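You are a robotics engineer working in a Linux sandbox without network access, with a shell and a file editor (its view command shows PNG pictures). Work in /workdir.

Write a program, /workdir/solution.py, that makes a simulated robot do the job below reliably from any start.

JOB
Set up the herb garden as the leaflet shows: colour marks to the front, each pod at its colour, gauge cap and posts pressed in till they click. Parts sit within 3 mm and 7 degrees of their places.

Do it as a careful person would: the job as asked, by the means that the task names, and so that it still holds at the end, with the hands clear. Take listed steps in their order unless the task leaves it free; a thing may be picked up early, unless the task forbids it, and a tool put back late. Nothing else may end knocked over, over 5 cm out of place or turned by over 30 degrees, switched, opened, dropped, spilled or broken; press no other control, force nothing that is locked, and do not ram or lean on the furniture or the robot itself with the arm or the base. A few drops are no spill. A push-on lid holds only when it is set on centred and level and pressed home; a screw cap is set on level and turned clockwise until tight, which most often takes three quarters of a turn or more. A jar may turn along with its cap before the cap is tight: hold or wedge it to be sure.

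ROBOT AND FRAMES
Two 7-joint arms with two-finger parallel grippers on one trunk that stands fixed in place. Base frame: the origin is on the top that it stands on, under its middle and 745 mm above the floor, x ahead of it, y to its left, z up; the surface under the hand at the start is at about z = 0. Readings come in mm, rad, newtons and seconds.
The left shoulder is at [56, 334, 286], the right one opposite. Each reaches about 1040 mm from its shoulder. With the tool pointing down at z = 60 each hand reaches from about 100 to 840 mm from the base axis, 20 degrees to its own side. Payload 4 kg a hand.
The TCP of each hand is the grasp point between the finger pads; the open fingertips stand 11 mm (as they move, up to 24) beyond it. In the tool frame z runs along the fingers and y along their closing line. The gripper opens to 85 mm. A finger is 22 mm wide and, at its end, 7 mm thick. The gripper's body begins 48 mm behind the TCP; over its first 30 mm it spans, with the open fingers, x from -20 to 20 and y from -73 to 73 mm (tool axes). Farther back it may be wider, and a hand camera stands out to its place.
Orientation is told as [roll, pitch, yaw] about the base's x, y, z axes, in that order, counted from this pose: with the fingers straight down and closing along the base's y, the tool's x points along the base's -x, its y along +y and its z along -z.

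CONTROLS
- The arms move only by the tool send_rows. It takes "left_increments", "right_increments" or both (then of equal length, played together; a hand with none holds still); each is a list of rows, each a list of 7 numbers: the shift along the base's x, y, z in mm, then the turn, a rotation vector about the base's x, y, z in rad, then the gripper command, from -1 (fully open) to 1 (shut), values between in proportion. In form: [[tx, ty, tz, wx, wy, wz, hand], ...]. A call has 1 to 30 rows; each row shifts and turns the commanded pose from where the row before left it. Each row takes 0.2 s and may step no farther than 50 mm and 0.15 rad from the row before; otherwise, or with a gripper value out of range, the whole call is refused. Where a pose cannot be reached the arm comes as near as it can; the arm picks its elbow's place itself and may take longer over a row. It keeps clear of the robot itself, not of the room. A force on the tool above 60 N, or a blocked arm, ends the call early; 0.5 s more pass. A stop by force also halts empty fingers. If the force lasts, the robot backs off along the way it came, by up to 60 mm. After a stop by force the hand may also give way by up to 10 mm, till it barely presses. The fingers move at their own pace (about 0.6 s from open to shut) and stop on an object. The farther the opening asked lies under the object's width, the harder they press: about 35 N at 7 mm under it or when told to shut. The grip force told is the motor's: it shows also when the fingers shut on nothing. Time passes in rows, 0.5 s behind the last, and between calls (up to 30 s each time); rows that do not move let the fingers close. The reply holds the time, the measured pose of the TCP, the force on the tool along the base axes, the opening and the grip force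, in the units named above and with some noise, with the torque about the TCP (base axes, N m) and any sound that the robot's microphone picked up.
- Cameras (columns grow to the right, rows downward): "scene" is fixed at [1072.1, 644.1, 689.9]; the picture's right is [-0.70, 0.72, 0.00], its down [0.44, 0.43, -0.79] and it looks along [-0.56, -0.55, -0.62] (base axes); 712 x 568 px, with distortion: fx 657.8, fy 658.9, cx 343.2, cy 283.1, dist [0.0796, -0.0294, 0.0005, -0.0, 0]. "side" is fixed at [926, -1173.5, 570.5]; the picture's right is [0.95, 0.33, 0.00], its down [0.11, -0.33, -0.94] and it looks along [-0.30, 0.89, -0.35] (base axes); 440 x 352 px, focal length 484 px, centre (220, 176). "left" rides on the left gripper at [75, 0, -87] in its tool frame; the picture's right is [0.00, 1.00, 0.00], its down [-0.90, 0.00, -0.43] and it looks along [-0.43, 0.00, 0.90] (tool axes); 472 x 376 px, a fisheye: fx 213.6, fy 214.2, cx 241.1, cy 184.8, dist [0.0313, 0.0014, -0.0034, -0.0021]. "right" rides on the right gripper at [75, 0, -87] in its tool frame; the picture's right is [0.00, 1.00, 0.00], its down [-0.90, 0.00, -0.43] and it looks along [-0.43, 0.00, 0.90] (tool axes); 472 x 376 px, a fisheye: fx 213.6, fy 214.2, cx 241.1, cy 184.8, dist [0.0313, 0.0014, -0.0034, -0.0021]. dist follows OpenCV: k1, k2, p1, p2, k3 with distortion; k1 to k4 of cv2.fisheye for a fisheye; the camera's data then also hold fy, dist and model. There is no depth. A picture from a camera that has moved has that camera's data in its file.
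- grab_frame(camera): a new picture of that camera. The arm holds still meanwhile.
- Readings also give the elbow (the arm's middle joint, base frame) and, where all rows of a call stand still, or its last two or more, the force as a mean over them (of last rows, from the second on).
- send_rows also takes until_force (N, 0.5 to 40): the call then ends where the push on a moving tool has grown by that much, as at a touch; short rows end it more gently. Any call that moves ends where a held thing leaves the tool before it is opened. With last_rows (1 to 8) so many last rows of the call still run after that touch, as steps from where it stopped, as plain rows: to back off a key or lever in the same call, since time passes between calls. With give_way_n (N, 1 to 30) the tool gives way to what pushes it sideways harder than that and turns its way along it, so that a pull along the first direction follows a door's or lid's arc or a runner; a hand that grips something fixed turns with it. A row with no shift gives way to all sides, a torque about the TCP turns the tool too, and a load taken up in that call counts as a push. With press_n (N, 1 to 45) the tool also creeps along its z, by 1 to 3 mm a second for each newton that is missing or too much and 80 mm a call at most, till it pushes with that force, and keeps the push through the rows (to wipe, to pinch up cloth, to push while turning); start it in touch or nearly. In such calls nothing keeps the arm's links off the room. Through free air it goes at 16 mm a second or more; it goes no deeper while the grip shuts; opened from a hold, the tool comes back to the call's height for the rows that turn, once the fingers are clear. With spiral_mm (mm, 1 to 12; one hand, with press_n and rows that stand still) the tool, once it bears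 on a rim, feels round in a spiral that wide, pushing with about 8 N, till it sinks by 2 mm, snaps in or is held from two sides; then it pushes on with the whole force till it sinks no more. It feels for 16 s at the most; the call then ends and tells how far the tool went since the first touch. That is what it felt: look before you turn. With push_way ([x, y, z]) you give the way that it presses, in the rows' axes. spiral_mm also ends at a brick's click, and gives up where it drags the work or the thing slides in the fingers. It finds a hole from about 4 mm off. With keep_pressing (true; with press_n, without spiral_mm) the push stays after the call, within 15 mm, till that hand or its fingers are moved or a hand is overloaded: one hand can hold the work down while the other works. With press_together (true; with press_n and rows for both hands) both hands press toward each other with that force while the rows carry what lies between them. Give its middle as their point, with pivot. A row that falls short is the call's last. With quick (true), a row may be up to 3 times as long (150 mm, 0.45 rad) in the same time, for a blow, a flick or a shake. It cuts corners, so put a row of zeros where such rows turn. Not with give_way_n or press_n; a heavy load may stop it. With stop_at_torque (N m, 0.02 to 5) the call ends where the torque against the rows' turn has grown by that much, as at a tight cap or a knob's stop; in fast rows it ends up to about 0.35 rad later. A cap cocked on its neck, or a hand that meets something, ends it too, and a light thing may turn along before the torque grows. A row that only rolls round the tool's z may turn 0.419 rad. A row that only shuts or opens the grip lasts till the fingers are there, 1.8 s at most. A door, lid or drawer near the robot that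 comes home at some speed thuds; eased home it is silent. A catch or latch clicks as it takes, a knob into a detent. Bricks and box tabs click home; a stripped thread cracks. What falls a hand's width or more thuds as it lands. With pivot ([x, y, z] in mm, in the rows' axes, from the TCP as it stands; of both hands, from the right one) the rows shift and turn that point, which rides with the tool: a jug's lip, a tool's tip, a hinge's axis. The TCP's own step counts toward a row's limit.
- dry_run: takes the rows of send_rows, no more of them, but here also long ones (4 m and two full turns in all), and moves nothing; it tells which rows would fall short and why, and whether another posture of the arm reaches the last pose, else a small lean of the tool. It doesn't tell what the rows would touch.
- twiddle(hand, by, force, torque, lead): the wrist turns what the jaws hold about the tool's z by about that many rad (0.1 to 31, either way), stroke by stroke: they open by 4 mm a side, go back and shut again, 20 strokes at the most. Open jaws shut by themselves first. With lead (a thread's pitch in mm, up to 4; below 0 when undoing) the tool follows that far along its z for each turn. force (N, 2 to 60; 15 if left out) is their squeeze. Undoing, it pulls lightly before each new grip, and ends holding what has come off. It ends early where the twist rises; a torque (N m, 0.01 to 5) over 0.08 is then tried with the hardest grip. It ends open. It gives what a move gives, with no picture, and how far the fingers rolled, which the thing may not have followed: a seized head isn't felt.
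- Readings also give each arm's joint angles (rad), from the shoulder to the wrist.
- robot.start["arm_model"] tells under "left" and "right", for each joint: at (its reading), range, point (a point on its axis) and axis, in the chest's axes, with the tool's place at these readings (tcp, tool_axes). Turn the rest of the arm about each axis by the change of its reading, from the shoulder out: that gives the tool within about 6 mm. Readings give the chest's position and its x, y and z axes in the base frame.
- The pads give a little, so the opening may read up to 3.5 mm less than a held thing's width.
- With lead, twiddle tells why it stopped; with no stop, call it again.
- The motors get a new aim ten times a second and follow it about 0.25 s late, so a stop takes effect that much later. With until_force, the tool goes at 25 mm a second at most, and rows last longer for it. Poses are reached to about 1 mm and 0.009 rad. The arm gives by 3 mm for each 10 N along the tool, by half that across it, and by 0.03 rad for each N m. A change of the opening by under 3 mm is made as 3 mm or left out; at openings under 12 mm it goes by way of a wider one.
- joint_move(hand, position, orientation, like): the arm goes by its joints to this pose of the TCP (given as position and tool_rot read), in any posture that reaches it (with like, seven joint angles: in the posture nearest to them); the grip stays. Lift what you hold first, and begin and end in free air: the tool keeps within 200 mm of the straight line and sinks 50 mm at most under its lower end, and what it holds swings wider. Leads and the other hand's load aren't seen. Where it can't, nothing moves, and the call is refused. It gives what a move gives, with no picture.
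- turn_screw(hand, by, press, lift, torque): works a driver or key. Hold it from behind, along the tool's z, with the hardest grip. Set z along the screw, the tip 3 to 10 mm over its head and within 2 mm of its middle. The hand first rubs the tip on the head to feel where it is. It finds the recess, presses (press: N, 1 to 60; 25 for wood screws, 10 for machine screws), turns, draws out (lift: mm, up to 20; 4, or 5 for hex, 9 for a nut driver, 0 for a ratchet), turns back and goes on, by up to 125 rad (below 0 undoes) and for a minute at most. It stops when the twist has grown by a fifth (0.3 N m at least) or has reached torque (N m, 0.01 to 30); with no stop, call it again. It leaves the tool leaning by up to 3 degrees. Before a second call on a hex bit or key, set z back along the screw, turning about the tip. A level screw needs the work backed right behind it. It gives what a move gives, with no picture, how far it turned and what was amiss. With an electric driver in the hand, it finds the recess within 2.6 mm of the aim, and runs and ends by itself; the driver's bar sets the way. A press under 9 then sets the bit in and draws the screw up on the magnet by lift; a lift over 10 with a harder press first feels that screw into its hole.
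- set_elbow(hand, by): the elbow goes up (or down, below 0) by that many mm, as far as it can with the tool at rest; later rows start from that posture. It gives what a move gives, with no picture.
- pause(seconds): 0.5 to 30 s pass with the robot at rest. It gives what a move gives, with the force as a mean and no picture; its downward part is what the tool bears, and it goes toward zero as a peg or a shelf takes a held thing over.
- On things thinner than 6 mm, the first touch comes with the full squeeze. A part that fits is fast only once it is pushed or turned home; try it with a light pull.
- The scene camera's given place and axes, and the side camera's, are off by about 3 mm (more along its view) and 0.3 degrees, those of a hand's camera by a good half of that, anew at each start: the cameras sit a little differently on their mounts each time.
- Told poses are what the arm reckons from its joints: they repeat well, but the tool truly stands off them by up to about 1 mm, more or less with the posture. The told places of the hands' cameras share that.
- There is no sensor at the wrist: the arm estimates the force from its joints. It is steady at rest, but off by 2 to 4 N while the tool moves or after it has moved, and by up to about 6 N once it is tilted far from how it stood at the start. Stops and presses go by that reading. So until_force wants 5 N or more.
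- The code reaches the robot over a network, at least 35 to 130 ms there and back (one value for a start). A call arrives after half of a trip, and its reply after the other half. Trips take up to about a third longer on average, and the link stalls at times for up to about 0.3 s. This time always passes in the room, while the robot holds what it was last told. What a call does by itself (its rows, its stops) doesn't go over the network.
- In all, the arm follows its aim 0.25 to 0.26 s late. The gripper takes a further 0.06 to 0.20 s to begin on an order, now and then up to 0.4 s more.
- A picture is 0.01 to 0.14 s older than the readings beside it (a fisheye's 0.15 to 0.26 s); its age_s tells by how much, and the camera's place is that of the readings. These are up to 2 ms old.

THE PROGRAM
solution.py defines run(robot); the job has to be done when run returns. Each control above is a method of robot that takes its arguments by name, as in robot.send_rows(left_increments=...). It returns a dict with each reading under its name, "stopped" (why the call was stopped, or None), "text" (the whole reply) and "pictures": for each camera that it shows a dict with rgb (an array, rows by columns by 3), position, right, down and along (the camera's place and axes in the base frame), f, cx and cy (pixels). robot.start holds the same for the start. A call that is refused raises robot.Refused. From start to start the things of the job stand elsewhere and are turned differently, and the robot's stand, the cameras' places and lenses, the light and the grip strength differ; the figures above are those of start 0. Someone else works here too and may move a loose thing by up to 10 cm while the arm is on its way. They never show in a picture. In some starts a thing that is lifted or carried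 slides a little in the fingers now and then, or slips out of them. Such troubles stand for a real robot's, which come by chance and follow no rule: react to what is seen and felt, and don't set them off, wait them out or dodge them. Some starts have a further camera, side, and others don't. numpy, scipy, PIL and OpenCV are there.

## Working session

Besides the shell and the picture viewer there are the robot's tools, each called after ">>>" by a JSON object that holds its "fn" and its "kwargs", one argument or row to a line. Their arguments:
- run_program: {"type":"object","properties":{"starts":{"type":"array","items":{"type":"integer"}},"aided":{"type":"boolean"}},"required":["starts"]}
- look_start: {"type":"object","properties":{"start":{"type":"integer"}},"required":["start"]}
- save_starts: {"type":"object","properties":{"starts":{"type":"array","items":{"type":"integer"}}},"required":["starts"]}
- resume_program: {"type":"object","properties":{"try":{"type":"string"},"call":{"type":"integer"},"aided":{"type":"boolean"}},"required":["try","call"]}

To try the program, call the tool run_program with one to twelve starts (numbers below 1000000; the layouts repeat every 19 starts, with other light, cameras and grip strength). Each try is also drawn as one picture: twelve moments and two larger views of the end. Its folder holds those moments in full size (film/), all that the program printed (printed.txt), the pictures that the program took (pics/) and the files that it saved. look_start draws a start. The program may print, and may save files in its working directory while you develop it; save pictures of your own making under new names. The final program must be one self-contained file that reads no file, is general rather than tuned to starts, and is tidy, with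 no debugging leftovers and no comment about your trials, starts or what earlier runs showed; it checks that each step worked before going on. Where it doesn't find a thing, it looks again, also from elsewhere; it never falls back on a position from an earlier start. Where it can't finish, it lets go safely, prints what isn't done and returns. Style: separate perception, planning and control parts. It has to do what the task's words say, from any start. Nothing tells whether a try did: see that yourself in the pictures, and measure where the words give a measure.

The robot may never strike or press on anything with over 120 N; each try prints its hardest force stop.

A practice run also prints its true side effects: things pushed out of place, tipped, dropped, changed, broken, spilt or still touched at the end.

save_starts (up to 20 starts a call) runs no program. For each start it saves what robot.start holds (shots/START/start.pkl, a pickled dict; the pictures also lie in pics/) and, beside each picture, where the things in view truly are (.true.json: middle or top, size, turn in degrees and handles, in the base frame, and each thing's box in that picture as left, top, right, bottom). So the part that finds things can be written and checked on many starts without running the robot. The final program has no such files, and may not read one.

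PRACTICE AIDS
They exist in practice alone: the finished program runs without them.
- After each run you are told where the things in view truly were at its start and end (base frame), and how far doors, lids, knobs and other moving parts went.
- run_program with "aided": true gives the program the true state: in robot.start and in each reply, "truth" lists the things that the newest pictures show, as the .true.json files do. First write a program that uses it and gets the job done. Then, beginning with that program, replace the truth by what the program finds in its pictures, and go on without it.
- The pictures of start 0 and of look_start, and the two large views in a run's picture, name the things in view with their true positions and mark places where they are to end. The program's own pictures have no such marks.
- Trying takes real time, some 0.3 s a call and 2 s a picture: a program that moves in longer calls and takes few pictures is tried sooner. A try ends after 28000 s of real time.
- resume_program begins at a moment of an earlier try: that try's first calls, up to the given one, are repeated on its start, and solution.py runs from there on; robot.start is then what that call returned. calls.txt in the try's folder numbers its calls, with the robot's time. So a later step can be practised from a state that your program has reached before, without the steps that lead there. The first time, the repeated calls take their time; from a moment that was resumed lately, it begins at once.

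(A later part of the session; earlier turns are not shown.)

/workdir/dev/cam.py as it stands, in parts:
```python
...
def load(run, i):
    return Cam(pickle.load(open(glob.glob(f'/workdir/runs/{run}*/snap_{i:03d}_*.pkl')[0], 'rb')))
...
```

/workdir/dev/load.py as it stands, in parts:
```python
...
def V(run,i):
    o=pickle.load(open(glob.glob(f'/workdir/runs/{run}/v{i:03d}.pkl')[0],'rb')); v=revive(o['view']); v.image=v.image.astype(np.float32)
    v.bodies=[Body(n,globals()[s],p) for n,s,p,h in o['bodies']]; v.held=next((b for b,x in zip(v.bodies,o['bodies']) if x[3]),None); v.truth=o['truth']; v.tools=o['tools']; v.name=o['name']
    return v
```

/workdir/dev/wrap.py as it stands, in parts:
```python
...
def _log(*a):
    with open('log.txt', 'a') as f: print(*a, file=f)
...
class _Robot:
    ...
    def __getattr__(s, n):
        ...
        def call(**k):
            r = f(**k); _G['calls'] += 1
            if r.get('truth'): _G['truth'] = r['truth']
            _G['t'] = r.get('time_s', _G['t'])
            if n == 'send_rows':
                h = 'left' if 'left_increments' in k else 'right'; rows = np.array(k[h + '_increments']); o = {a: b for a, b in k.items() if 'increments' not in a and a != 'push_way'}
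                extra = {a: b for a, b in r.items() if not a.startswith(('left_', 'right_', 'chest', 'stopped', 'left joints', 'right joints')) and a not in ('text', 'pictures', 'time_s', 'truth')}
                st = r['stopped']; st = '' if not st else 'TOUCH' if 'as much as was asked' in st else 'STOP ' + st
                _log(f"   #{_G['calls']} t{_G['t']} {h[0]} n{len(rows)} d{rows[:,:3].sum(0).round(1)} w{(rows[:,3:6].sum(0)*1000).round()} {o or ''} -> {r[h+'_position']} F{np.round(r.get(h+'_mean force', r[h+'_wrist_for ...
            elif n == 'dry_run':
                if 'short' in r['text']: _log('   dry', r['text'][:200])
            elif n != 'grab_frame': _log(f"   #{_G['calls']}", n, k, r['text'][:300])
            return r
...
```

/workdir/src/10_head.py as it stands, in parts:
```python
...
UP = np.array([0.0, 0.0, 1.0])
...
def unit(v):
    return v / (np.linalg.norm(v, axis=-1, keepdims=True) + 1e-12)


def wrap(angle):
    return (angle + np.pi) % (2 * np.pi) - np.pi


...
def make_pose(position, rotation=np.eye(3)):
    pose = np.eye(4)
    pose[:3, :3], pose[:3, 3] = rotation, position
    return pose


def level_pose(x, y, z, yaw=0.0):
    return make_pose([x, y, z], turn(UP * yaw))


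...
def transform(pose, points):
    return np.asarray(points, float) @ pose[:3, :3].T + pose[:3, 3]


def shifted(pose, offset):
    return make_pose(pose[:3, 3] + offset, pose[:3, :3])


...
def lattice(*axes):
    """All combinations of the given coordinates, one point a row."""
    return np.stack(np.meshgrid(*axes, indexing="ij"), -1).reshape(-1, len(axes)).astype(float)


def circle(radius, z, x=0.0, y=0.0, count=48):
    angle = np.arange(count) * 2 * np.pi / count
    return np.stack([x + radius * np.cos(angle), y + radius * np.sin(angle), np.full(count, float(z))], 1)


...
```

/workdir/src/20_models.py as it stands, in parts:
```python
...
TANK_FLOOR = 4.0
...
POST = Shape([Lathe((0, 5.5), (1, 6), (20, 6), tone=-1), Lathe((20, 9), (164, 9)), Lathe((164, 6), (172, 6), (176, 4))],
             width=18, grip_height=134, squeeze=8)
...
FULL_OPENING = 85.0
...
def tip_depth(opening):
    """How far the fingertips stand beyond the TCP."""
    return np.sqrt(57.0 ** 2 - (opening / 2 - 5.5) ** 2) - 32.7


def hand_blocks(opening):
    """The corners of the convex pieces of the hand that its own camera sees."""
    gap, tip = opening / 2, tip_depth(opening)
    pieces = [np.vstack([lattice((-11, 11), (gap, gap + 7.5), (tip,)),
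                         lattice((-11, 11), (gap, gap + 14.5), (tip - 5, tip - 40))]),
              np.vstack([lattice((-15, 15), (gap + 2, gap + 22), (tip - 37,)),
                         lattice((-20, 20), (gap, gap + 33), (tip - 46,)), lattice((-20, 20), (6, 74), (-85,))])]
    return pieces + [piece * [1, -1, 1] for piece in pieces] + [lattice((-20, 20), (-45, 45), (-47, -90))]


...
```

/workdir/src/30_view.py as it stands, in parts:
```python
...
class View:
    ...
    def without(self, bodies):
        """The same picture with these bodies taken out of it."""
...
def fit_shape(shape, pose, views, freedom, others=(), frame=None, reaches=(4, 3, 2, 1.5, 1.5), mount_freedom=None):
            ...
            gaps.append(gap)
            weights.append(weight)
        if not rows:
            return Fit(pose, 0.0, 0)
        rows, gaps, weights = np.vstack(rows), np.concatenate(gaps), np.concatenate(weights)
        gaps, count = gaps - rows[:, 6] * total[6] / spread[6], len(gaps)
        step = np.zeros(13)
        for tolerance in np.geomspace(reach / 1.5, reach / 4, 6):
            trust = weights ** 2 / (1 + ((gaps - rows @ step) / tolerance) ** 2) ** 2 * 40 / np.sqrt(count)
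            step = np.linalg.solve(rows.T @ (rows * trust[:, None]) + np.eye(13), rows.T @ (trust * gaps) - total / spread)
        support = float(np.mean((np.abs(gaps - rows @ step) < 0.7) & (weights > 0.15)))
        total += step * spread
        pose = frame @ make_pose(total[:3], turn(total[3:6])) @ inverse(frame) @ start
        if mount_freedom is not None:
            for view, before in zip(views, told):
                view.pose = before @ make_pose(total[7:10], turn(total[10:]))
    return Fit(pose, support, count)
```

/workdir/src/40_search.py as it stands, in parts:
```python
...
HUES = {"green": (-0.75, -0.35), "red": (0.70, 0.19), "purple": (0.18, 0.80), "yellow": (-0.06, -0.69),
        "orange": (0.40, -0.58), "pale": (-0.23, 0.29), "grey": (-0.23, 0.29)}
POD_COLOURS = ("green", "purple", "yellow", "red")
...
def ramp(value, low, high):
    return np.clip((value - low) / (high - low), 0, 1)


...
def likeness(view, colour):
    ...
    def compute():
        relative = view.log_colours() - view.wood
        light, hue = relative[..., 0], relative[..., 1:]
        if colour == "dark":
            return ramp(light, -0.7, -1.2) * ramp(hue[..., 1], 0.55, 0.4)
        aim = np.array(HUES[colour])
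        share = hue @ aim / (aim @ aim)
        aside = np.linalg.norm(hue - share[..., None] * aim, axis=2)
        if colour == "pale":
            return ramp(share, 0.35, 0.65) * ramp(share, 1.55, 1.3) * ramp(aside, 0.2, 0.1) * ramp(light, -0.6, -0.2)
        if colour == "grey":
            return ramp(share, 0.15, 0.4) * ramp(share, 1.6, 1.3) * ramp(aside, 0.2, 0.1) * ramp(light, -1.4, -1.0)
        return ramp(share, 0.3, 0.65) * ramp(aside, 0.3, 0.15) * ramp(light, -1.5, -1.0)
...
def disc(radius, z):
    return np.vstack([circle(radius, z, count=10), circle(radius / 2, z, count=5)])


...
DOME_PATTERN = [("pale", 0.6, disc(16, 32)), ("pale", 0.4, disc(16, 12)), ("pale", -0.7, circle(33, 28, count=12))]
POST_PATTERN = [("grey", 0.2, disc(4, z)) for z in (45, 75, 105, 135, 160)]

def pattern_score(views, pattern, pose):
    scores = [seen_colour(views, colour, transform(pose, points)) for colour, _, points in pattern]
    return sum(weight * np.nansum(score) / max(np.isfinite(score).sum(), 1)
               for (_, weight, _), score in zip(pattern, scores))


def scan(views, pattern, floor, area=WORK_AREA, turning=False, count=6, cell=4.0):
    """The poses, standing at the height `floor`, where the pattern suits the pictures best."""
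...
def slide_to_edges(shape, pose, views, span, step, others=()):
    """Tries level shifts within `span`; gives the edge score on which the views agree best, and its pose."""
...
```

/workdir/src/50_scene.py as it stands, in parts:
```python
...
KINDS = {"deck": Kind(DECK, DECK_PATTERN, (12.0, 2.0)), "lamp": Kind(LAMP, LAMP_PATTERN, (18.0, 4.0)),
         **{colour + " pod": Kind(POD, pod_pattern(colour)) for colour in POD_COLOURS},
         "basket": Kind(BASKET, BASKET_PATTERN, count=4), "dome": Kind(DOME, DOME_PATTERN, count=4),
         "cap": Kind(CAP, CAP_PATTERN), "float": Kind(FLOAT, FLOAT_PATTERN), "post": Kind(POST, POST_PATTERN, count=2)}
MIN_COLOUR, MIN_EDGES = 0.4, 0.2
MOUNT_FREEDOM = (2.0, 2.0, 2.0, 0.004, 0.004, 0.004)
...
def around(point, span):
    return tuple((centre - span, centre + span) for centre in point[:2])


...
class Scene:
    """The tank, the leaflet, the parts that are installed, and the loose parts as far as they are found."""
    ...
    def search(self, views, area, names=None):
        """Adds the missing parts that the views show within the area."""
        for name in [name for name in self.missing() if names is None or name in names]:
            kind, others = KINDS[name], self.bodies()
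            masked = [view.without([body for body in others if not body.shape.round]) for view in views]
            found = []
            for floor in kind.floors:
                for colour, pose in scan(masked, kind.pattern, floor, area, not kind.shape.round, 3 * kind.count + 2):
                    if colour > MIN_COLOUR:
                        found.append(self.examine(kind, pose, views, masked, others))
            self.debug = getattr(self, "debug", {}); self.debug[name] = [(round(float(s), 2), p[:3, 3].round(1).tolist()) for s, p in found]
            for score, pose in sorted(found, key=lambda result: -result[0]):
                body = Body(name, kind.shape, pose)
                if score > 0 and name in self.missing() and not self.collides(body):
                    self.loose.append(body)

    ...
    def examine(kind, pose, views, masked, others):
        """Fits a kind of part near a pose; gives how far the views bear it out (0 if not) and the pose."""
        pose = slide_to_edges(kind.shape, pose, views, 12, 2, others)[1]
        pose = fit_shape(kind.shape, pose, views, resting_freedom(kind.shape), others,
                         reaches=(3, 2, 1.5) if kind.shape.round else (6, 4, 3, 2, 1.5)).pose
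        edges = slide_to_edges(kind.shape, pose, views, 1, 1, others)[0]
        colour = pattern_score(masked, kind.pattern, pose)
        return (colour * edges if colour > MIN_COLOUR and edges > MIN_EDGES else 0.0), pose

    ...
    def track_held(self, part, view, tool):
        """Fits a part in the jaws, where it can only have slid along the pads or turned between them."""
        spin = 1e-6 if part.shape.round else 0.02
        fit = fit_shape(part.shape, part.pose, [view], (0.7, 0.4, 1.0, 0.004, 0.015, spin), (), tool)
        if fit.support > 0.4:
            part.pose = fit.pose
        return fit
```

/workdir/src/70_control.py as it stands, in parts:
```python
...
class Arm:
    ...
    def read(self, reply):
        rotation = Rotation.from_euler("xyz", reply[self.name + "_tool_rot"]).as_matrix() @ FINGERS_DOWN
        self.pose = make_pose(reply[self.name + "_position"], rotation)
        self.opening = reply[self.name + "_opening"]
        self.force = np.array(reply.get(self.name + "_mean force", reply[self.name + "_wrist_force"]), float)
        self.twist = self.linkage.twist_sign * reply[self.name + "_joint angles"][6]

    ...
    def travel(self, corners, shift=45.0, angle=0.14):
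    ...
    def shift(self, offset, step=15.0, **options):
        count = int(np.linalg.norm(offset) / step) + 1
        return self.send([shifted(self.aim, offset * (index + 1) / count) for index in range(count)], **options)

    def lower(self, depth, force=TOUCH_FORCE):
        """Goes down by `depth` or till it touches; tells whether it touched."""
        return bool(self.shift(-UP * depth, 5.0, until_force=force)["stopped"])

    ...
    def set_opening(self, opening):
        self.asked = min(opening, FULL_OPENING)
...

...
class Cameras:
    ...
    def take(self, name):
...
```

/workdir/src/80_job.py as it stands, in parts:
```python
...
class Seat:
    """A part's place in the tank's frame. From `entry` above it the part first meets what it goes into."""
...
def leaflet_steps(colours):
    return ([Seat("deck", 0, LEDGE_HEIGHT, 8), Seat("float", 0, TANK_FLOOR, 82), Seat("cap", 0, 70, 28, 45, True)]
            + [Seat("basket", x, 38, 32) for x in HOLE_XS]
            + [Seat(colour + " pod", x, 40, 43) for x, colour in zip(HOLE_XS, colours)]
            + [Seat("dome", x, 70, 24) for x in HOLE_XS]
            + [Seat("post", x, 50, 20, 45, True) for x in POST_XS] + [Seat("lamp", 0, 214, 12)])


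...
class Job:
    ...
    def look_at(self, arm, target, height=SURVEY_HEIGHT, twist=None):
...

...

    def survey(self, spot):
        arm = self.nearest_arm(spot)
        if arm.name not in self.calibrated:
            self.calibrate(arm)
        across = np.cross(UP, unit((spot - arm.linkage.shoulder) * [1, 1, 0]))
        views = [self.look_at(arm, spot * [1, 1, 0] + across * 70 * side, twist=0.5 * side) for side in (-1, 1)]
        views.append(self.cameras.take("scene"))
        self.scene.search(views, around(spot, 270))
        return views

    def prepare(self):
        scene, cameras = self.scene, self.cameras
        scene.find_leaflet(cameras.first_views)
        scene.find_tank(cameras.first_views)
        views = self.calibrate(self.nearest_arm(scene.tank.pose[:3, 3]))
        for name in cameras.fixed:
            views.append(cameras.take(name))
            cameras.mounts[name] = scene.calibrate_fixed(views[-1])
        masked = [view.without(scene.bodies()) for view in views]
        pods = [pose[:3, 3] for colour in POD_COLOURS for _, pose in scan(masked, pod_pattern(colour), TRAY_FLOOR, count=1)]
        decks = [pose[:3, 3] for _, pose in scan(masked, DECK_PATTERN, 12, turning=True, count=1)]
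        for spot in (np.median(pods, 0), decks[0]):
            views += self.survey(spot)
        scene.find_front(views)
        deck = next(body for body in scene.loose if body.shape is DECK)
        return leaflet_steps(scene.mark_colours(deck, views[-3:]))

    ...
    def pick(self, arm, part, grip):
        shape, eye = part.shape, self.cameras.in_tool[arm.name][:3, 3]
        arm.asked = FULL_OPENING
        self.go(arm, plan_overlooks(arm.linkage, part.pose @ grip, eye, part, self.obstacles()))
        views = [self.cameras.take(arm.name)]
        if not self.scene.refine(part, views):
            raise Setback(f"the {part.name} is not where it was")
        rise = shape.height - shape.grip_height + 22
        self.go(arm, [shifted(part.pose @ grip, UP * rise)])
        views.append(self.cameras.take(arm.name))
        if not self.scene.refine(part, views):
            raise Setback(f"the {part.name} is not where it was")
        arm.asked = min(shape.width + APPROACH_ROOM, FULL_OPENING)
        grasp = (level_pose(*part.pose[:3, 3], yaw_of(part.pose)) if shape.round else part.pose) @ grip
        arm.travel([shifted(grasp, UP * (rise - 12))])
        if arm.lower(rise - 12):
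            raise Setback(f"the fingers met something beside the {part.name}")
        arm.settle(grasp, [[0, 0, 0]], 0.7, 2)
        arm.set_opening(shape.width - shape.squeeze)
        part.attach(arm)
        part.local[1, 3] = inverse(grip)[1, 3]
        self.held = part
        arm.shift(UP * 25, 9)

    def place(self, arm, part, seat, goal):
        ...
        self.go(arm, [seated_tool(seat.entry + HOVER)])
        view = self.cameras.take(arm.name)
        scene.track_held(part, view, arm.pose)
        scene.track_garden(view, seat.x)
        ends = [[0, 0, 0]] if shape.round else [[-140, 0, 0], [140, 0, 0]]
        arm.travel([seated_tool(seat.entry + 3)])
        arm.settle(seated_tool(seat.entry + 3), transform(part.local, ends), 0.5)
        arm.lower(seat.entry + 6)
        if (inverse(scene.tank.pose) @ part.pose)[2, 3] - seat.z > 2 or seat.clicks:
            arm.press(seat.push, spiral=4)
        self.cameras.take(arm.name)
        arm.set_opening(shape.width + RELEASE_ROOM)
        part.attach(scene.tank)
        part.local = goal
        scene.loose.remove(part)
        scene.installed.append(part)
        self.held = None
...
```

View /workdir/tmp/a.png

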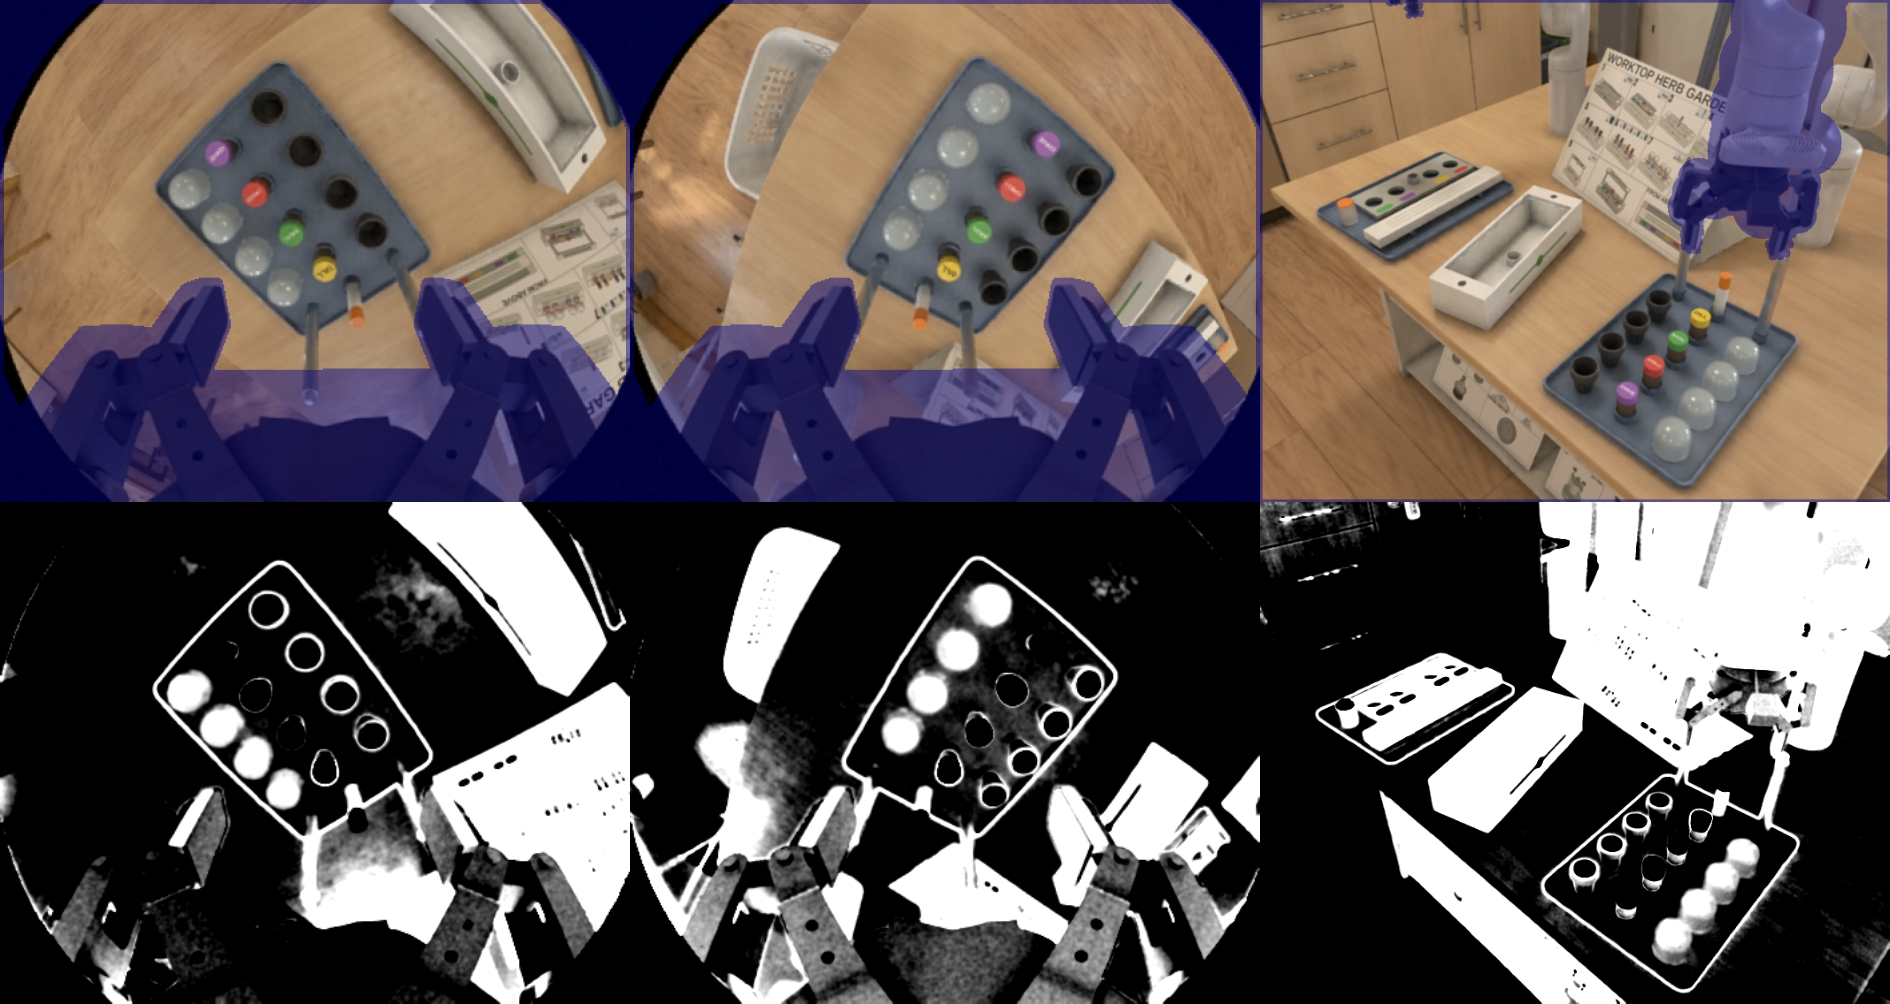

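```bash
cd /workdir; cat > dev/ed.py <<'E'
def sub(f,a,b,n=1):
    p='/workdir/src/'+f if not f.startswith('/') else f; s=open(p).read()
    assert s.count(a)>=1,('not found',f,a[:60]); assert n==0 or s.count(a)==n,('count',s.count(a),f,a[:60])
    open(p,'w').write(s.replace(a,b))
def cut(f,a,b,new):
    p='/workdir/src/'+f; s=open(p).read(); i=s.index(a); j=s.index(b,i+1) if b else len(s)
    open(p,'w').write(s[:i]+new+s[j:])
E
python - <<'E'
exec(open('dev/ed.py').read())
sub('30_view.py','* 40 / np.sqrt(count)','* 10 / np.sqrt(count)')
sub('20_models.py','lattice((-20, 20), (-45, 45), (-47, -90))]','lattice((-20, 20), (-30, 30), (-54, -90))]')
sub('40_search.py','''POST_PATTERN = [("grey", 0.2, disc(4, z)) for z in (45, 75, 105, 135, 160)]''','''POST_PATTERN = [("grey", 0.14, disc(4, z)) for z in (70, 100, 130, 160)] + [("blue", 0.44, circle(16, 0, count=12))]''')
sub('40_search.py','''        if colour == "grey":''','''        if colour == "blue":
            return ramp(share, 0.7, 0.85) * ramp(aside, 0.2, 0.1) * ramp(light, -1.6, -1.1)
        if colour == "grey":''')
sub('40_search.py','''"pale": (-0.23, 0.29), "grey"''','''"blue": (-0.35, 0.50), "pale": (-0.23, 0.29), "grey"''')
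open('src/40_search.py','a').write('''def edge_scan(shape, pose, views, area, others, count, tile=40.0):
    """Like `scan`, for a thing that shows by its outline more than by its colour."""
    results = [slide_to_edges(shape, shifted(pose, [x, y, 0]), views, tile / 2 + 1, 3, others)
               for x, y in lattice(*(np.arange(low + tile / 2, high, tile) for low, high in area))]
    return sorted((result for result in results if result[0] > 0.1), key=lambda result: -result[0])[:count]


''')
sub('50_scene.py','''            for floor in kind.floors:
                for colour, pose in scan(masked, kind.pattern, floor, area, not kind.shape.round, 3 * kind.count + 2):
                    if colour > MIN_COLOUR:
                        found.append(self.examine(kind, pose, views, masked, others))
''','''            for floor in kind.floors:
                if kind.shape is POST:
                    poses = [pose for _, pose in edge_scan(POST, level_pose(0, 0, floor), views, area, others, 12)]
                else:
                    poses = [pose for colour, pose in scan(masked, kind.pattern, floor, area, not kind.shape.round,
                                                           2 * kind.count + 2) if colour > MIN_COLOUR]
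                found += [self.examine(kind, pose, views, masked, others) for pose in poses]
''')
sub('50_scene.py','''        return (colour * edges if colour > MIN_COLOUR and edges > MIN_EDGES else 0.0), pose''','''        return (colour * edges if colour > MIN_COLOUR and edges > MIN_EDGES and colour * edges > MIN_BELIEF else 0.0), pose''')
sub('50_scene.py','MIN_COLOUR, MIN_EDGES = 0.4, 0.2','MIN_COLOUR, MIN_EDGES, MIN_BELIEF = 0.4, 0.2, 0.14')
sub('50_scene.py','(0.7, 0.4, 1.0, 0.004, 0.015, spin)','(0.3, 0.3, 0.4, 0.003, 0.006, spin)')
sub('80_job.py','''        across = np.cross(UP, unit((spot - arm.linkage.shoulder) * [1, 1, 0]))
        views = [self.look_at(arm, spot * [1, 1, 0] + across * 70 * side, twist=0.5 * side) for side in (-1, 1)]
        views.append(self.cameras.take("scene"))
''','''        ahead = unit((spot - arm.linkage.shoulder) * [1, 1, 0])
        views = [self.look_at(arm, spot * [1, 1, 0] + along * ahead + across * np.cross(UP, ahead), twist=0.0)
                 for along, across in offsets]
        views += [self.cameras.take(name) for name in self.cameras.fixed[:1]]
''')
sub('80_job.py','def survey(self, spot):','def survey(self, spot, offsets=((30, -70), (30, 70), (-130, 110), (-130, -110))):')
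sub('80_job.py','''        for spot in (np.median(pods, 0), decks[0]):
            views += self.survey(spot)
''','''        views += self.survey(decks[0], ((20, -60), (-20, 60)))
        deck_views = views[-3:]
        views += self.survey(np.median(pods, 0))
''')
sub('80_job.py','views[-3:]))','deck_views))')
sub('80_job.py','Seat("float", 0, TANK_FLOOR, 82), Seat("cap", 0, 70, 28, 45, True)','Seat("float", 0, 6, 80), Seat("cap", 0, 70, 30, 10, True)')
sub('80_job.py','Seat("post", x, 50, 20, 45, True)','Seat("post", x, 50, 20, 10, True)')
sub('80_job.py','''- seat.z > 2 or seat.clicks:''','''- seat.z > 2 + 3 * seat.clicks:''')
sub('80_job.py','''        arm.asked = FULL_OPENING
        arm.shift(UP * 15)
''','''        if seat.clicks:
            arm.set_opening(0)
            rotation = arm.aim[:3, :3]
            top = transform(part.pose, UP * shape.height)
            arm.travel([make_pose(top + UP * 6 - rotation[:, 2] * tip_depth(0), rotation)])
            arm.lower(14)
            for _ in range(24):
                arm.shift(-UP * 0.8)
                if arm.force[2] > 48:
                    break
            arm.shift(UP * 35)
        arm.asked = FULL_OPENING
        arm.shift(UP * 15)
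''')
sub('/workdir/dev/wrap.py',"            elif n != 'grab_frame':","            elif n == 'grab_frame':\n                if 'heard' in r: _log('   heard in picture call', r['heard'])\n            else:")
E
python - <<'E'
exec(open('/workdir/dev/load.py').read())
vs=[V('007_start0',i) for i in(4,6,7,8,9,10,11)]; B=[b for b in V('007_start0',12).bodies if b.shape is not POST]
for vv in (vs[4:],vs[:1]+vs[4:]):
  t=time.time(); M=[v.without([b for b in B if not b.shape.round]) for v in vv]
  for es,p in edge_scan(POST,level_pose(0,0,4),vv,around([550,348],270),B,8):
    sc,q=Scene.examine(KINDS['post'],p,vv,M,B); print(round(es,2),round(sc,2),q[:3,3].round(1),round(pattern_score(M,POST_PATTERN,q),2),end=' | ')
  print(time.time()-t)
E
dev/build.sh dev/wrap.py
```

```text
0.27 0.32 [387.5 411.9   3.6] 0.95 | 0.23 0.0 [338.  230.9   4. ] 0.02 | 0.23 0.22 [397.4 263.    4. ] 0.78 | 0.22 0.22 [397.4 263.    4. ] 0.78 | 0.19 0.33 [388.5 412.1   3.6] 0.94 | 0.18 0.0 [344.2 235.8   4. ] 0.12 | 0.16 0.0 [349.  418.    3.8] 0.24 | 0.14 0.0 [326.7 227.8   3.9] 0.01 | 3.25329327583313
0.28 0.31 [388.5 411.8   3.4] 0.94 | 0.23 0.0 [327.3 222.7   4.3] 0.02 | 0.23 0.2 [398.3 262.9   4. ] 0.76 | 0.21 0.2 [397.5 262.6   3.9] 0.77 | 0.2 0.0 [337.8 228.6   4. ] 0.02 | 0.19 0.14 [405.7 417.1   3.9] 0.65 | 0.16 0.0 [343.5 231.8   4.1] 0.05 | 0.15 0.0 [315.6 236.8   3.8] 0.0 | 4.027562379837036
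1534 solution.py
```

>>> {"fn": "run_program", "kwargs": {
  "starts": [0],
  "aided": true
}}

```text
start 0: the program ran to its end; ended at 627 s after 501 calls; force stops 0; side effects: none; picture: runs/008_start0/film.png
truly, at the start (base frame, mm): herb garden tank middle [532.0, -9.0, 35.0], turned -165.0 degrees; planting deck middle [510.0, -363.0, 24.0], turned -176.0 degrees; level float middle [391.0, 339.0, 51.0], turned 93.0 degrees; pod basket middle [651.0, 279.0, 27.0], turned 93.0 degrees; basil pod middle [519.0, 346.0, 31.0], turned 93.0 degrees; pod dome middle [643.0, 428.0, 26.0], turned 93.0 degrees; pod basket middle [588.0, 275.0, 27.0], turned 93.0 degrees; chive pod middle [647.0, 353.0, 31.0], turned 93.0 degrees; pod dome middle [579.0, 425.0, 26.0], turned 93.0 degrees; pod basket middle [524.0, 271.0, 27.0], turned 93.0 degrees; dill pod middle [455.0, 342.0, 31.0], turned 93.0 degrees; pod dome middle [515.0, 421.0, 26.0], turned 93.0 degrees; pod basket middle [460.0, 267.0, 27.0], turned 93.0 degrees; chilli pod middle [583.0, 350.0, 31.0], turned 93.0 degrees; pod dome middle [451.0, 417.0, 26.0], turned 93.0 degrees; grow lamp middle [529.0, -246.0, 28.0], turned -176.0 degrees
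truly, at the end (base frame, mm): herb garden tank middle [528.0, -18.0, 35.0], turned -164.0 degrees; planting deck middle [529.0, -18.0, 74.0], turned -164.0 degrees; level float middle [528.0, -17.0, 53.0], turned 64.0 degrees; pod basket middle [629.0, 9.0, 61.0], turned 65.0 degrees; basil pod middle [629.0, 9.0, 68.0], turned 64.0 degrees; pod dome middle [629.0, 9.0, 92.0], turned 80.0 degrees; pod basket middle [573.0, -6.0, 61.0], turned 76.0 degrees; chive pod middle [573.0, -6.0, 68.0], turned 63.0 degrees; pod dome middle [573.0, -6.0, 92.0], turned 71.0 degrees; pod basket middle [484.0, -30.0, 61.0], turned 75.0 degrees; dill pod middle [484.0, -30.0, 68.0], turned 31.0 degrees; pod dome middle [484.0, -30.0, 92.0], turned 93.0 degrees; pod basket middle [429.0, -46.0, 61.0], turned 48.0 degrees; chilli pod middle [429.0, -45.0, 68.0], turned 48.0 degrees; pod dome middle [430.0, -46.0, 92.0], turned 49.0 degrees; grow lamp middle [527.0, -18.0, 225.0], turned -164.0 degrees
```

```bash
cd /workdir; L=runs/008_start0/log.txt; grep -n "==\|truth:\|calib\|missing\|STOP\|heard\|Setback\|held\|^end" $L | cut -c1-250 | sed 's/truth:.*; \([^;]*\)$/truth: ... \1/; s/STOP stopped in row.*measured one/STOP/; s/, entry.*False)//'
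```

```text
7: calib (array([0.63, 0.51, 1.16]), array([0.2, 2.4, 1. ])) tank [534.4 -10.2  -0.3] yaw 15.20 tilt [-0. -0.]
22: calib (array([0.29, 1.56, 2.78]), array([-0.1,  0.6,  0.2])) tank [532.  -10.   -0.3] yaw 15.18 tilt [-0. -0.]
33:tank [532.  -10.   -0.3] yaw -164.82 tilt [-0. -0.] stripes [np.float32(0.008496858), np.float32(0.1910823)] missing [] ['green pod', 'purple pod', 'yellow pod', 'red pod']
52: truth: tank [532.0, -9.0, 35.0] -165.0
54:== Seat(name='deck', x=0, z=62.0 t53.0 cpu 26
70:  held 0.85/511 moved [-0.2 -0.3 -0. ] [ 2. -2. -1.]
77:   #54 t87.7 r n3 d[0. 0. 0.] w[0. 0. 0.] {'press_n': 10.0, 'spiral_mm': 4} -> [532.9, -13.0, 94.3] F[-0.1 -0.3  6.6] o25.2/34.6 STOP stopped in row 3 (right hand): it sank and bears again, or is held from two sides; the commanded pose is now the 
84: truth: ... planting deck [0.3 1. ] z[62.0, 86.0] tilt0
86:== Seat(name='float', x=0, z=6 t91.2 cpu 27
101:  held 0.70/71 moved [-0.   0.2  0. ] [-1. -1.  0.]
112: truth: ... level float [-0.3 -1. ] z[6.0, 100.0] tilt0
114:== Seat(name='cap', x=0, z=70, entry=30, push=10, clicks=True) t119.7 cpu 28
130:  held 0.42/65 moved [-0.  -0.1 -0. ] [ 0. -0. -0.]
163:   #123 t166.2 r n1 d[ 0.   0.  -0.8] w[0. 0. 0.]  -> [533.0, -11.9, 139.7] F[-4.2 -3.8 25.7] o0.0/24.3  {'heard': 'snap'}
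169: truth: ... level float [-0.3 -1. ] z[6.0, 100.0] tilt0
171:== Seat(name='basket', x=-104.0, z=38 t169.9 cpu 29
187:  held 0.56/131 moved [0.2 0.3 0.1] [-1.  0.  0.]
199: truth: ... pod basket [-103.6   -0.2] z[38.0, 83.0] tilt0
201:== Seat(name='basket', x=-47.0, z=38 t195.5 cpu 30
217:  held 0.56/131 moved [-0.   0.2 -0.1] [-0. -0. -0.]
231: truth: ... pod basket [-46.3   1. ] z[38.0, 83.0] tilt0
233:== Seat(name='basket', x=47.0, z=38 t221.3 cpu 31
247:  held 0.53/131 moved [0.1 0.2 0.1] [-0.  1. -0.]
259: truth: ... pod basket [47.8  0.
261:== Seat(name='basket', x=104.0, z=38 t243.7 cpu 31
275:  held 0.56/126 moved [0.  0.2 0. ] [-0.  0. -0.]
287: truth: ... pod basket [47.8  0.
289:== Seat(name='green pod', x=-104.0, z=40 t266.3 cpu 32
303:  held 0.82/89 moved [0.1 0.3 0.1] [-1.  0. -0.]
316: truth: ... pod basket [-46.3  
318:== Seat(name='purple pod', x=-47.0, z=40 t290.1 cpu 33
332:  held 0.86/88 moved [-0.1  0.2 -0. ] [-0. -0. -0.]
344: truth: ... pod basket [-46.3  
346:== Seat(name='yellow pod', x=47.0, z=40 t313.5 cpu 33
360:  held 0.82/90 moved [-0.1  0.2 -0.1] [-0. -1.  0.]
371: truth: ... pod basket [-46.3  
373:== Seat(name='red pod', x=104.0, z=40 t337.0 cpu 34
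387:  held 0.67/89 moved [0.1 0.2 0.1] [-0.  1.  0.]
398: truth: ... pod basket [-46.3  
400:== Seat(name='dome', x=-104.0, z=70 t359.0 cpu 35
414:  held 0.59/64 moved [-0.   0.1 -0. ] [-0. -0.  0.]
420:   #309 t386.1 l n3 d[0. 0. 0.] w[0. 0. 0.] {'press_n': 10.0, 'spiral_mm': 4} -> [634.2, 16.2, 94.5] F[ 0.4 -0.4  6.6] o48.0/11.5 STOP stopped in row 3 (left hand): it sank and bears again, or is held from two sides; the commanded pose is now the
427: truth: ... pod dome [-104.8   
429:== Seat(name='dome', x=-47.0, z=70 t389.6 cpu 36
443:  held 0.45/65 moved [-0.  0.  0.] [-0. -0.  0.]
459: truth: ... pod dome [-103.3 
461:== Seat(name='dome', x=47.0, z=70 t432.4 cpu 37
476:  held 0.35/66 moved [0.1 0.1 0.1] [-0.  1.  0.]
489: truth: ... pod dome [-103.6   
491:== Seat(name='dome', x=104.0, z=70 t474.3 cpu 38
506:  held 0.47/66 moved [-0.  0. -0.] [-0. -0.  0.]
519: truth: ... pod dome [-104.5    1
521:== Seat(name='post', x=-148.5, z=50, entry=20, push=10, clicks=True) t503.3 cpu 38
535:  held 0.56/63 moved [0.2 0.4 0.1] [-1.  1. -0.]
565:   #420 t543.8 l n1 d[ 0.   0.  -0.8] w[-0. -0. -0.]  -> [667.0, 24.5, 251.8] F[-2.4  1.5 14.2] o0.0/25.0  {'heard': 'snap'}
577: truth: ... pod dome [-104.5 
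579:== Seat(name='post', x=148.5, z=50, entry=20, push=10, clicks=True) t552.5 cpu 39
594:  held 0.53/81 moved [0.1 0.1 0. ] [-0.  1.  0.]
623:   #470 t594.5 l n1 d[ 0.   0.  -0.8] w[-0. -0. -0.]  -> [384.7, -58.4, 251.9] F[-2.3  1.1 17.2] o0.0/24.5  {'heard': 'snap'}
634: truth: ... pod dome [-104.5 
636:== Seat(name='lamp', x=0, z=214 t602.3 cpu 40
652:  held 0.97/300 moved [-0.  -0.3  0.1] [ 0. -1.  1.]
663: truth: ... pod dome [-104.5 
665:end t627.1 cpu 41
```

```bash
cd /workdir; L=runs/008_start0/log.txt; sed -n '71,79p;131,167p;188,194p;304,311p' $L | cut -c1-230 | sed 's/STOP stopped in row[^{]*/STOP /; s/w\[0. 0. 0.\] //'
```

```text
  garden 0.79/507 [534.1 -10.3  -0.3] yaw -164.87 tilt [-1.  1.]
   #51 t78.9 r n3 d[ 2.3 -0.1 -5.1] w[ 1. -3. -1.]  -> [535.9, -9.4, 104.8] F[ 0.2 -0.9 -0.4] o25.2/34.7  
   #52 t79.9 r n2 d[-1.1 -0.2  1.2] w[ 0.  0. -0.]  -> [534.5, -9.4, 106.5] F[ 0.6 -0.8 -1.1] o25.2/34.6  
    part in tank frame [-0.3 -0.2 73. ] yaw -0.08 tilt [-1. -3.] 0.5251001099756211
   #53 t81.3 r n3 d[  0.   0. -14.] {'until_force': 8.0} -> [534.8, -9.5, 99.4] F[ 0.5 -0.9  0.8] o25.2/34.8 TOUCH 
    part in tank frame [-1.  -0.1 65.9] yaw -0.08 tilt [12. -3.] True
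   #54 t87.7 r n3 d[0. 0. 0.] {'press_n': 10.0, 'spiral_mm': 4} -> [532.9, -13.0, 94.3] F[-0.1 -0.3  6.6] o25.2/34.6 STOP 
    part in tank frame [ 2.5  2.2 60.8] yaw 0.04 tilt [-9. 14.] 
  pic 20 right #55
  garden 0.86/795 [532.7 -12.5  -0.2] yaw -165.02 tilt [-1.  1.]
   #94 t140.0 r n3 d[ 1.8 -0.6 -4.9] w[-0. -0. -3.]  -> [532.6, -12.1, 147.3] F[ 0.4 -0.5 -0.6] o32.4/34.1  
    part in tank frame [  0.3  -0.1 102.3] yaw -164.79 tilt [-1.  1.] 0.3308933280939039
   #95 t142.2 r n8 d[  0.   0. -36.] {'until_force': 8.0} -> [532.9, -11.8, 115.0] F[-0.7 -0.8  4.8] o32.4/34.4  
    part in tank frame [-0.1 -0.4 70. ] yaw -164.79 tilt [1. 2.] False
  pic 30 right #96
   #97 t143.7 r n1 d[0. 0. 0.]  -> [532.8, -11.7, 114.9] F[-0.1 -0.2  0.1] o41.2/0.0  
   #98 t145.1 r n4 d[ 0.  0. 46.]  -> [532.5, -12.1, 157.9] F[ 0.  -0.8 -0.5] o41.2/0.0  
   #99 t146.3 r n1 d[0. 0. 0.]  -> [532.4, -12.1, 157.4] F[ 0.7 -0.5 -1.3] o0.0/19.6  
   #100 t147.5 r n3 d[ -0.2  -0.2 -12.2]  -> [532.2, -12.5, 145.3] F[ 1.3  0.8 -0.6] o0.0/19.9  
   #101 t148.7 r n3 d[  0.   0. -14.] {'until_force': 8.0} -> [532.5, -12.1, 141.1] F[0.  1.  0.3] o0.0/25.4 TOUCH 
   #102 t149.5 r n1 d[ 0.   0.  -0.8]  -> [532.6, -12.1, 141.0] F[-0.3  0.5  2. ] o0.0/25.2  
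   #103 t150.2 r n1 d[ 0.   0.  -0.8]  -> [532.3, -12.3, 141.0] F[0.2 1.2 4.1] o0.0/24.7  
   #104 t151.1 r n1 d[ 0.   0.  -0.8]  -> [532.5, -12.2, 141.0] F[-0.4  0.2  4. ] o0.0/24.8  
   #105 t151.8 r n1 d[ 0.   0.  -0.8]  -> [532.7, -12.0, 141.0] F[-1.  -0.1  5.6] o0.0/25.0  
   #106 t152.6 r n1 d[ 0.   0.  -0.8]  -> [532.6, -12.1, 140.9] F[0.  0.2 6.4] o0.0/24.6  
   #107 t153.4 r n1 d[ 0.   0.  -0.8]  -> [532.6, -12.1, 140.9] F[-0.2  0.1  8.1] o0.0/24.7  
   #108 t154.2 r n1 d[ 0.   0.  -0.8]  -> [532.6, -12.1, 140.9] F[-0.5 -0.1  9.4] o0.0/25.0  
   #109 t155.0 r n1 d[ 0.   0.  -0.8]  -> [532.6, -12.1, 140.9] F[-0.6 -0.1  9.5] o0.0/25.0  
   #110 t155.8 r n1 d[ 0.   0.  -0.8]  -> [532.7, -12.1, 140.9] F[-1.  -0.4 11.1] o0.0/25.5  
   #111 t156.6 r n1 d[ 0.   0.  -0.8]  -> [532.8, -12.0, 140.8] F[-1.5 -0.8 12.6] o0.0/25.0  
   #112 t157.4 r n1 d[ 0.   0.  -0.8]  -> [532.8, -12.0, 140.8] F[-1.9 -1.  14.2] o0.0/24.5  
   #113 t158.2 r n1 d[ 0.   0.  -0.8]  -> [532.8, -12.0, 140.8] F[-2.  -1.1 14.3] o0.0/24.7  
   #114 t159.0 r n1 d[ 0.   0.  -0.8]  -> [532.9, -11.9, 140.8] F[-2.5 -1.3 15.9] o0.0/24.6  
   #115 t159.8 r n1 d[ 0.   0.  -0.8]  -> [532.9, -11.9, 140.8] F[-3.  -1.7 17.4] o0.0/24.3  
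   #116 t160.6 r n1 d[ 0.   0.  -0.8]  -> [533.0, -11.9, 140.7] F[-3.4 -2.  19. ] o0.0/24.7  
   #117 t161.4 r n1 d[ 0.   0.  -0.8]  -> [533.0, -11.8, 140.7] F[-3.8 -2.3 20.4] o0.0/24.9  
   #118 t162.2 r n1 d[ 0.   0.  -0.8]  -> [533.3, -11.9, 140.6] F[-3.7 -2.3 20.5] o0.0/25.0  
   #119 t163.0 r n1 d[ 0.   0.  -0.8]  -> [533.5, -11.9, 140.5] F[-4.  -2.6 21.9] o0.0/25.4  
   #120 t163.8 r n1 d[ 0.   0.  -0.8]  -> [533.7, -11.9, 140.4] F[-3.8 -3.5 23.4] o0.0/24.8  
   #121 t164.6 r n1 d[ 0.   0.  -0.8]  -> [533.7, -11.9, 140.4] F[-3.7 -3.5 23.5] o0.0/24.7  
   #122 t165.4 r n1 d[ 0.   0.  -0.8]  -> [534.0, -11.9, 140.3] F[-3.9 -3.8 24.8] o0.0/25.3  
   #123 t166.2 r n1 d[ 0.   0.  -0.8]  -> [533.0, -11.9, 139.7] F[-4.2 -3.8 25.7] o0.0/24.3  {'heard': 'snap'}
   #124 t167.0 r n1 d[ 0.   0.  -0.8]  -> [533.1, -11.9, 139.7] F[-5.2 -4.3 27. ] o0.0/25.1  
   #125 t167.8 r n1 d[ 0.   0.  -0.8]  -> [533.1, -11.9, 139.7] F[-5.8 -4.7 28.6] o0.0/25.3  
   #126 t168.9 r n3 d[ 0.  0. 35.]  -> [531.9, -12.3, 156.6] F[ 1.   0.3 -0.7] o0.0/19.5  
   #127 t169.9 r n2 d[ 0.  0. 15.]  -> [532.4, -12.9, 171.9] F[ 1.8 -0.9 -0.8] o85.2/0.2  
  garden 0.84/451 [531.  -12.6  -0. ] yaw -164.80 tilt [-0.  1.]
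   #143 t188.5 l n3 d[-1.8  0.6 -4.7] w[1. 0. 4.]  -> [629.9, 15.4, 128.3] F[ 1.7 -0.4 -0.1] o42.8/20.2  
   #144 t189.5 l n2 d[ 0.7 -0.2  0.6] w[-0.  0. -0.]  -> [630.6, 15.1, 128.8] F[ 0.6 -0.4 -1.1] o42.8/19.9  
    part in tank frame [-103.7   -0.1   72.7] yaw 134.89 tilt [1. 1.] 0.35038467434126686
   #145 t192.0 l n8 d[  0.   0. -38.] {'until_force': 8.0} -> [631.0, 15.3, 95.0] F[ 0.5 -1.5  1. ] o42.8/20.6 TOUCH 
    part in tank frame [-104.1   -0.2   38.9] yaw 134.89 tilt [1. 1.] True
  pic 35 left #146
  garden 0.76/425 [531.  -12.   -0.2] yaw -164.93 tilt [0. 1.]
   #228 t281.8 l n3 d[-0.   0.  -4.8] w[ 1.  0. -1.]  -> [631.3, 15.1, 154.0] F[-0.4 -1.3 -0.6] o28.4/19.9  
   #229 t282.8 l n2 d[0.4 0.1 0.1] w[-0.  0.  0.]  -> [632.1, 15.8, 154.1] F[-0.8 -1.5 -0.9] o28.4/20.0  
   #230 t283.8 l n2 d[-0.3 -0.4  0. ] w[ 0. -0.  0.]  -> [631.4, 14.9, 154.0] F[-0.7 -1.3 -1. ] o28.4/20.1  
    part in tank frame [-103.4    0.2   85.9] yaw 134.96 tilt [-2.  2.] 0.5667976583770613
   #231 t286.4 l n10 d[  0.   0. -49.] w[-0. -0. -0.] {'until_force': 8.0} -> [631.8, 14.7, 109.3] F[-1.   0.4  3.8] o28.4/20.6  
    part in tank frame [-104.     0.7   41.2] yaw 134.84 tilt [ 1. -1.] False
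  pic 55 left #232
```

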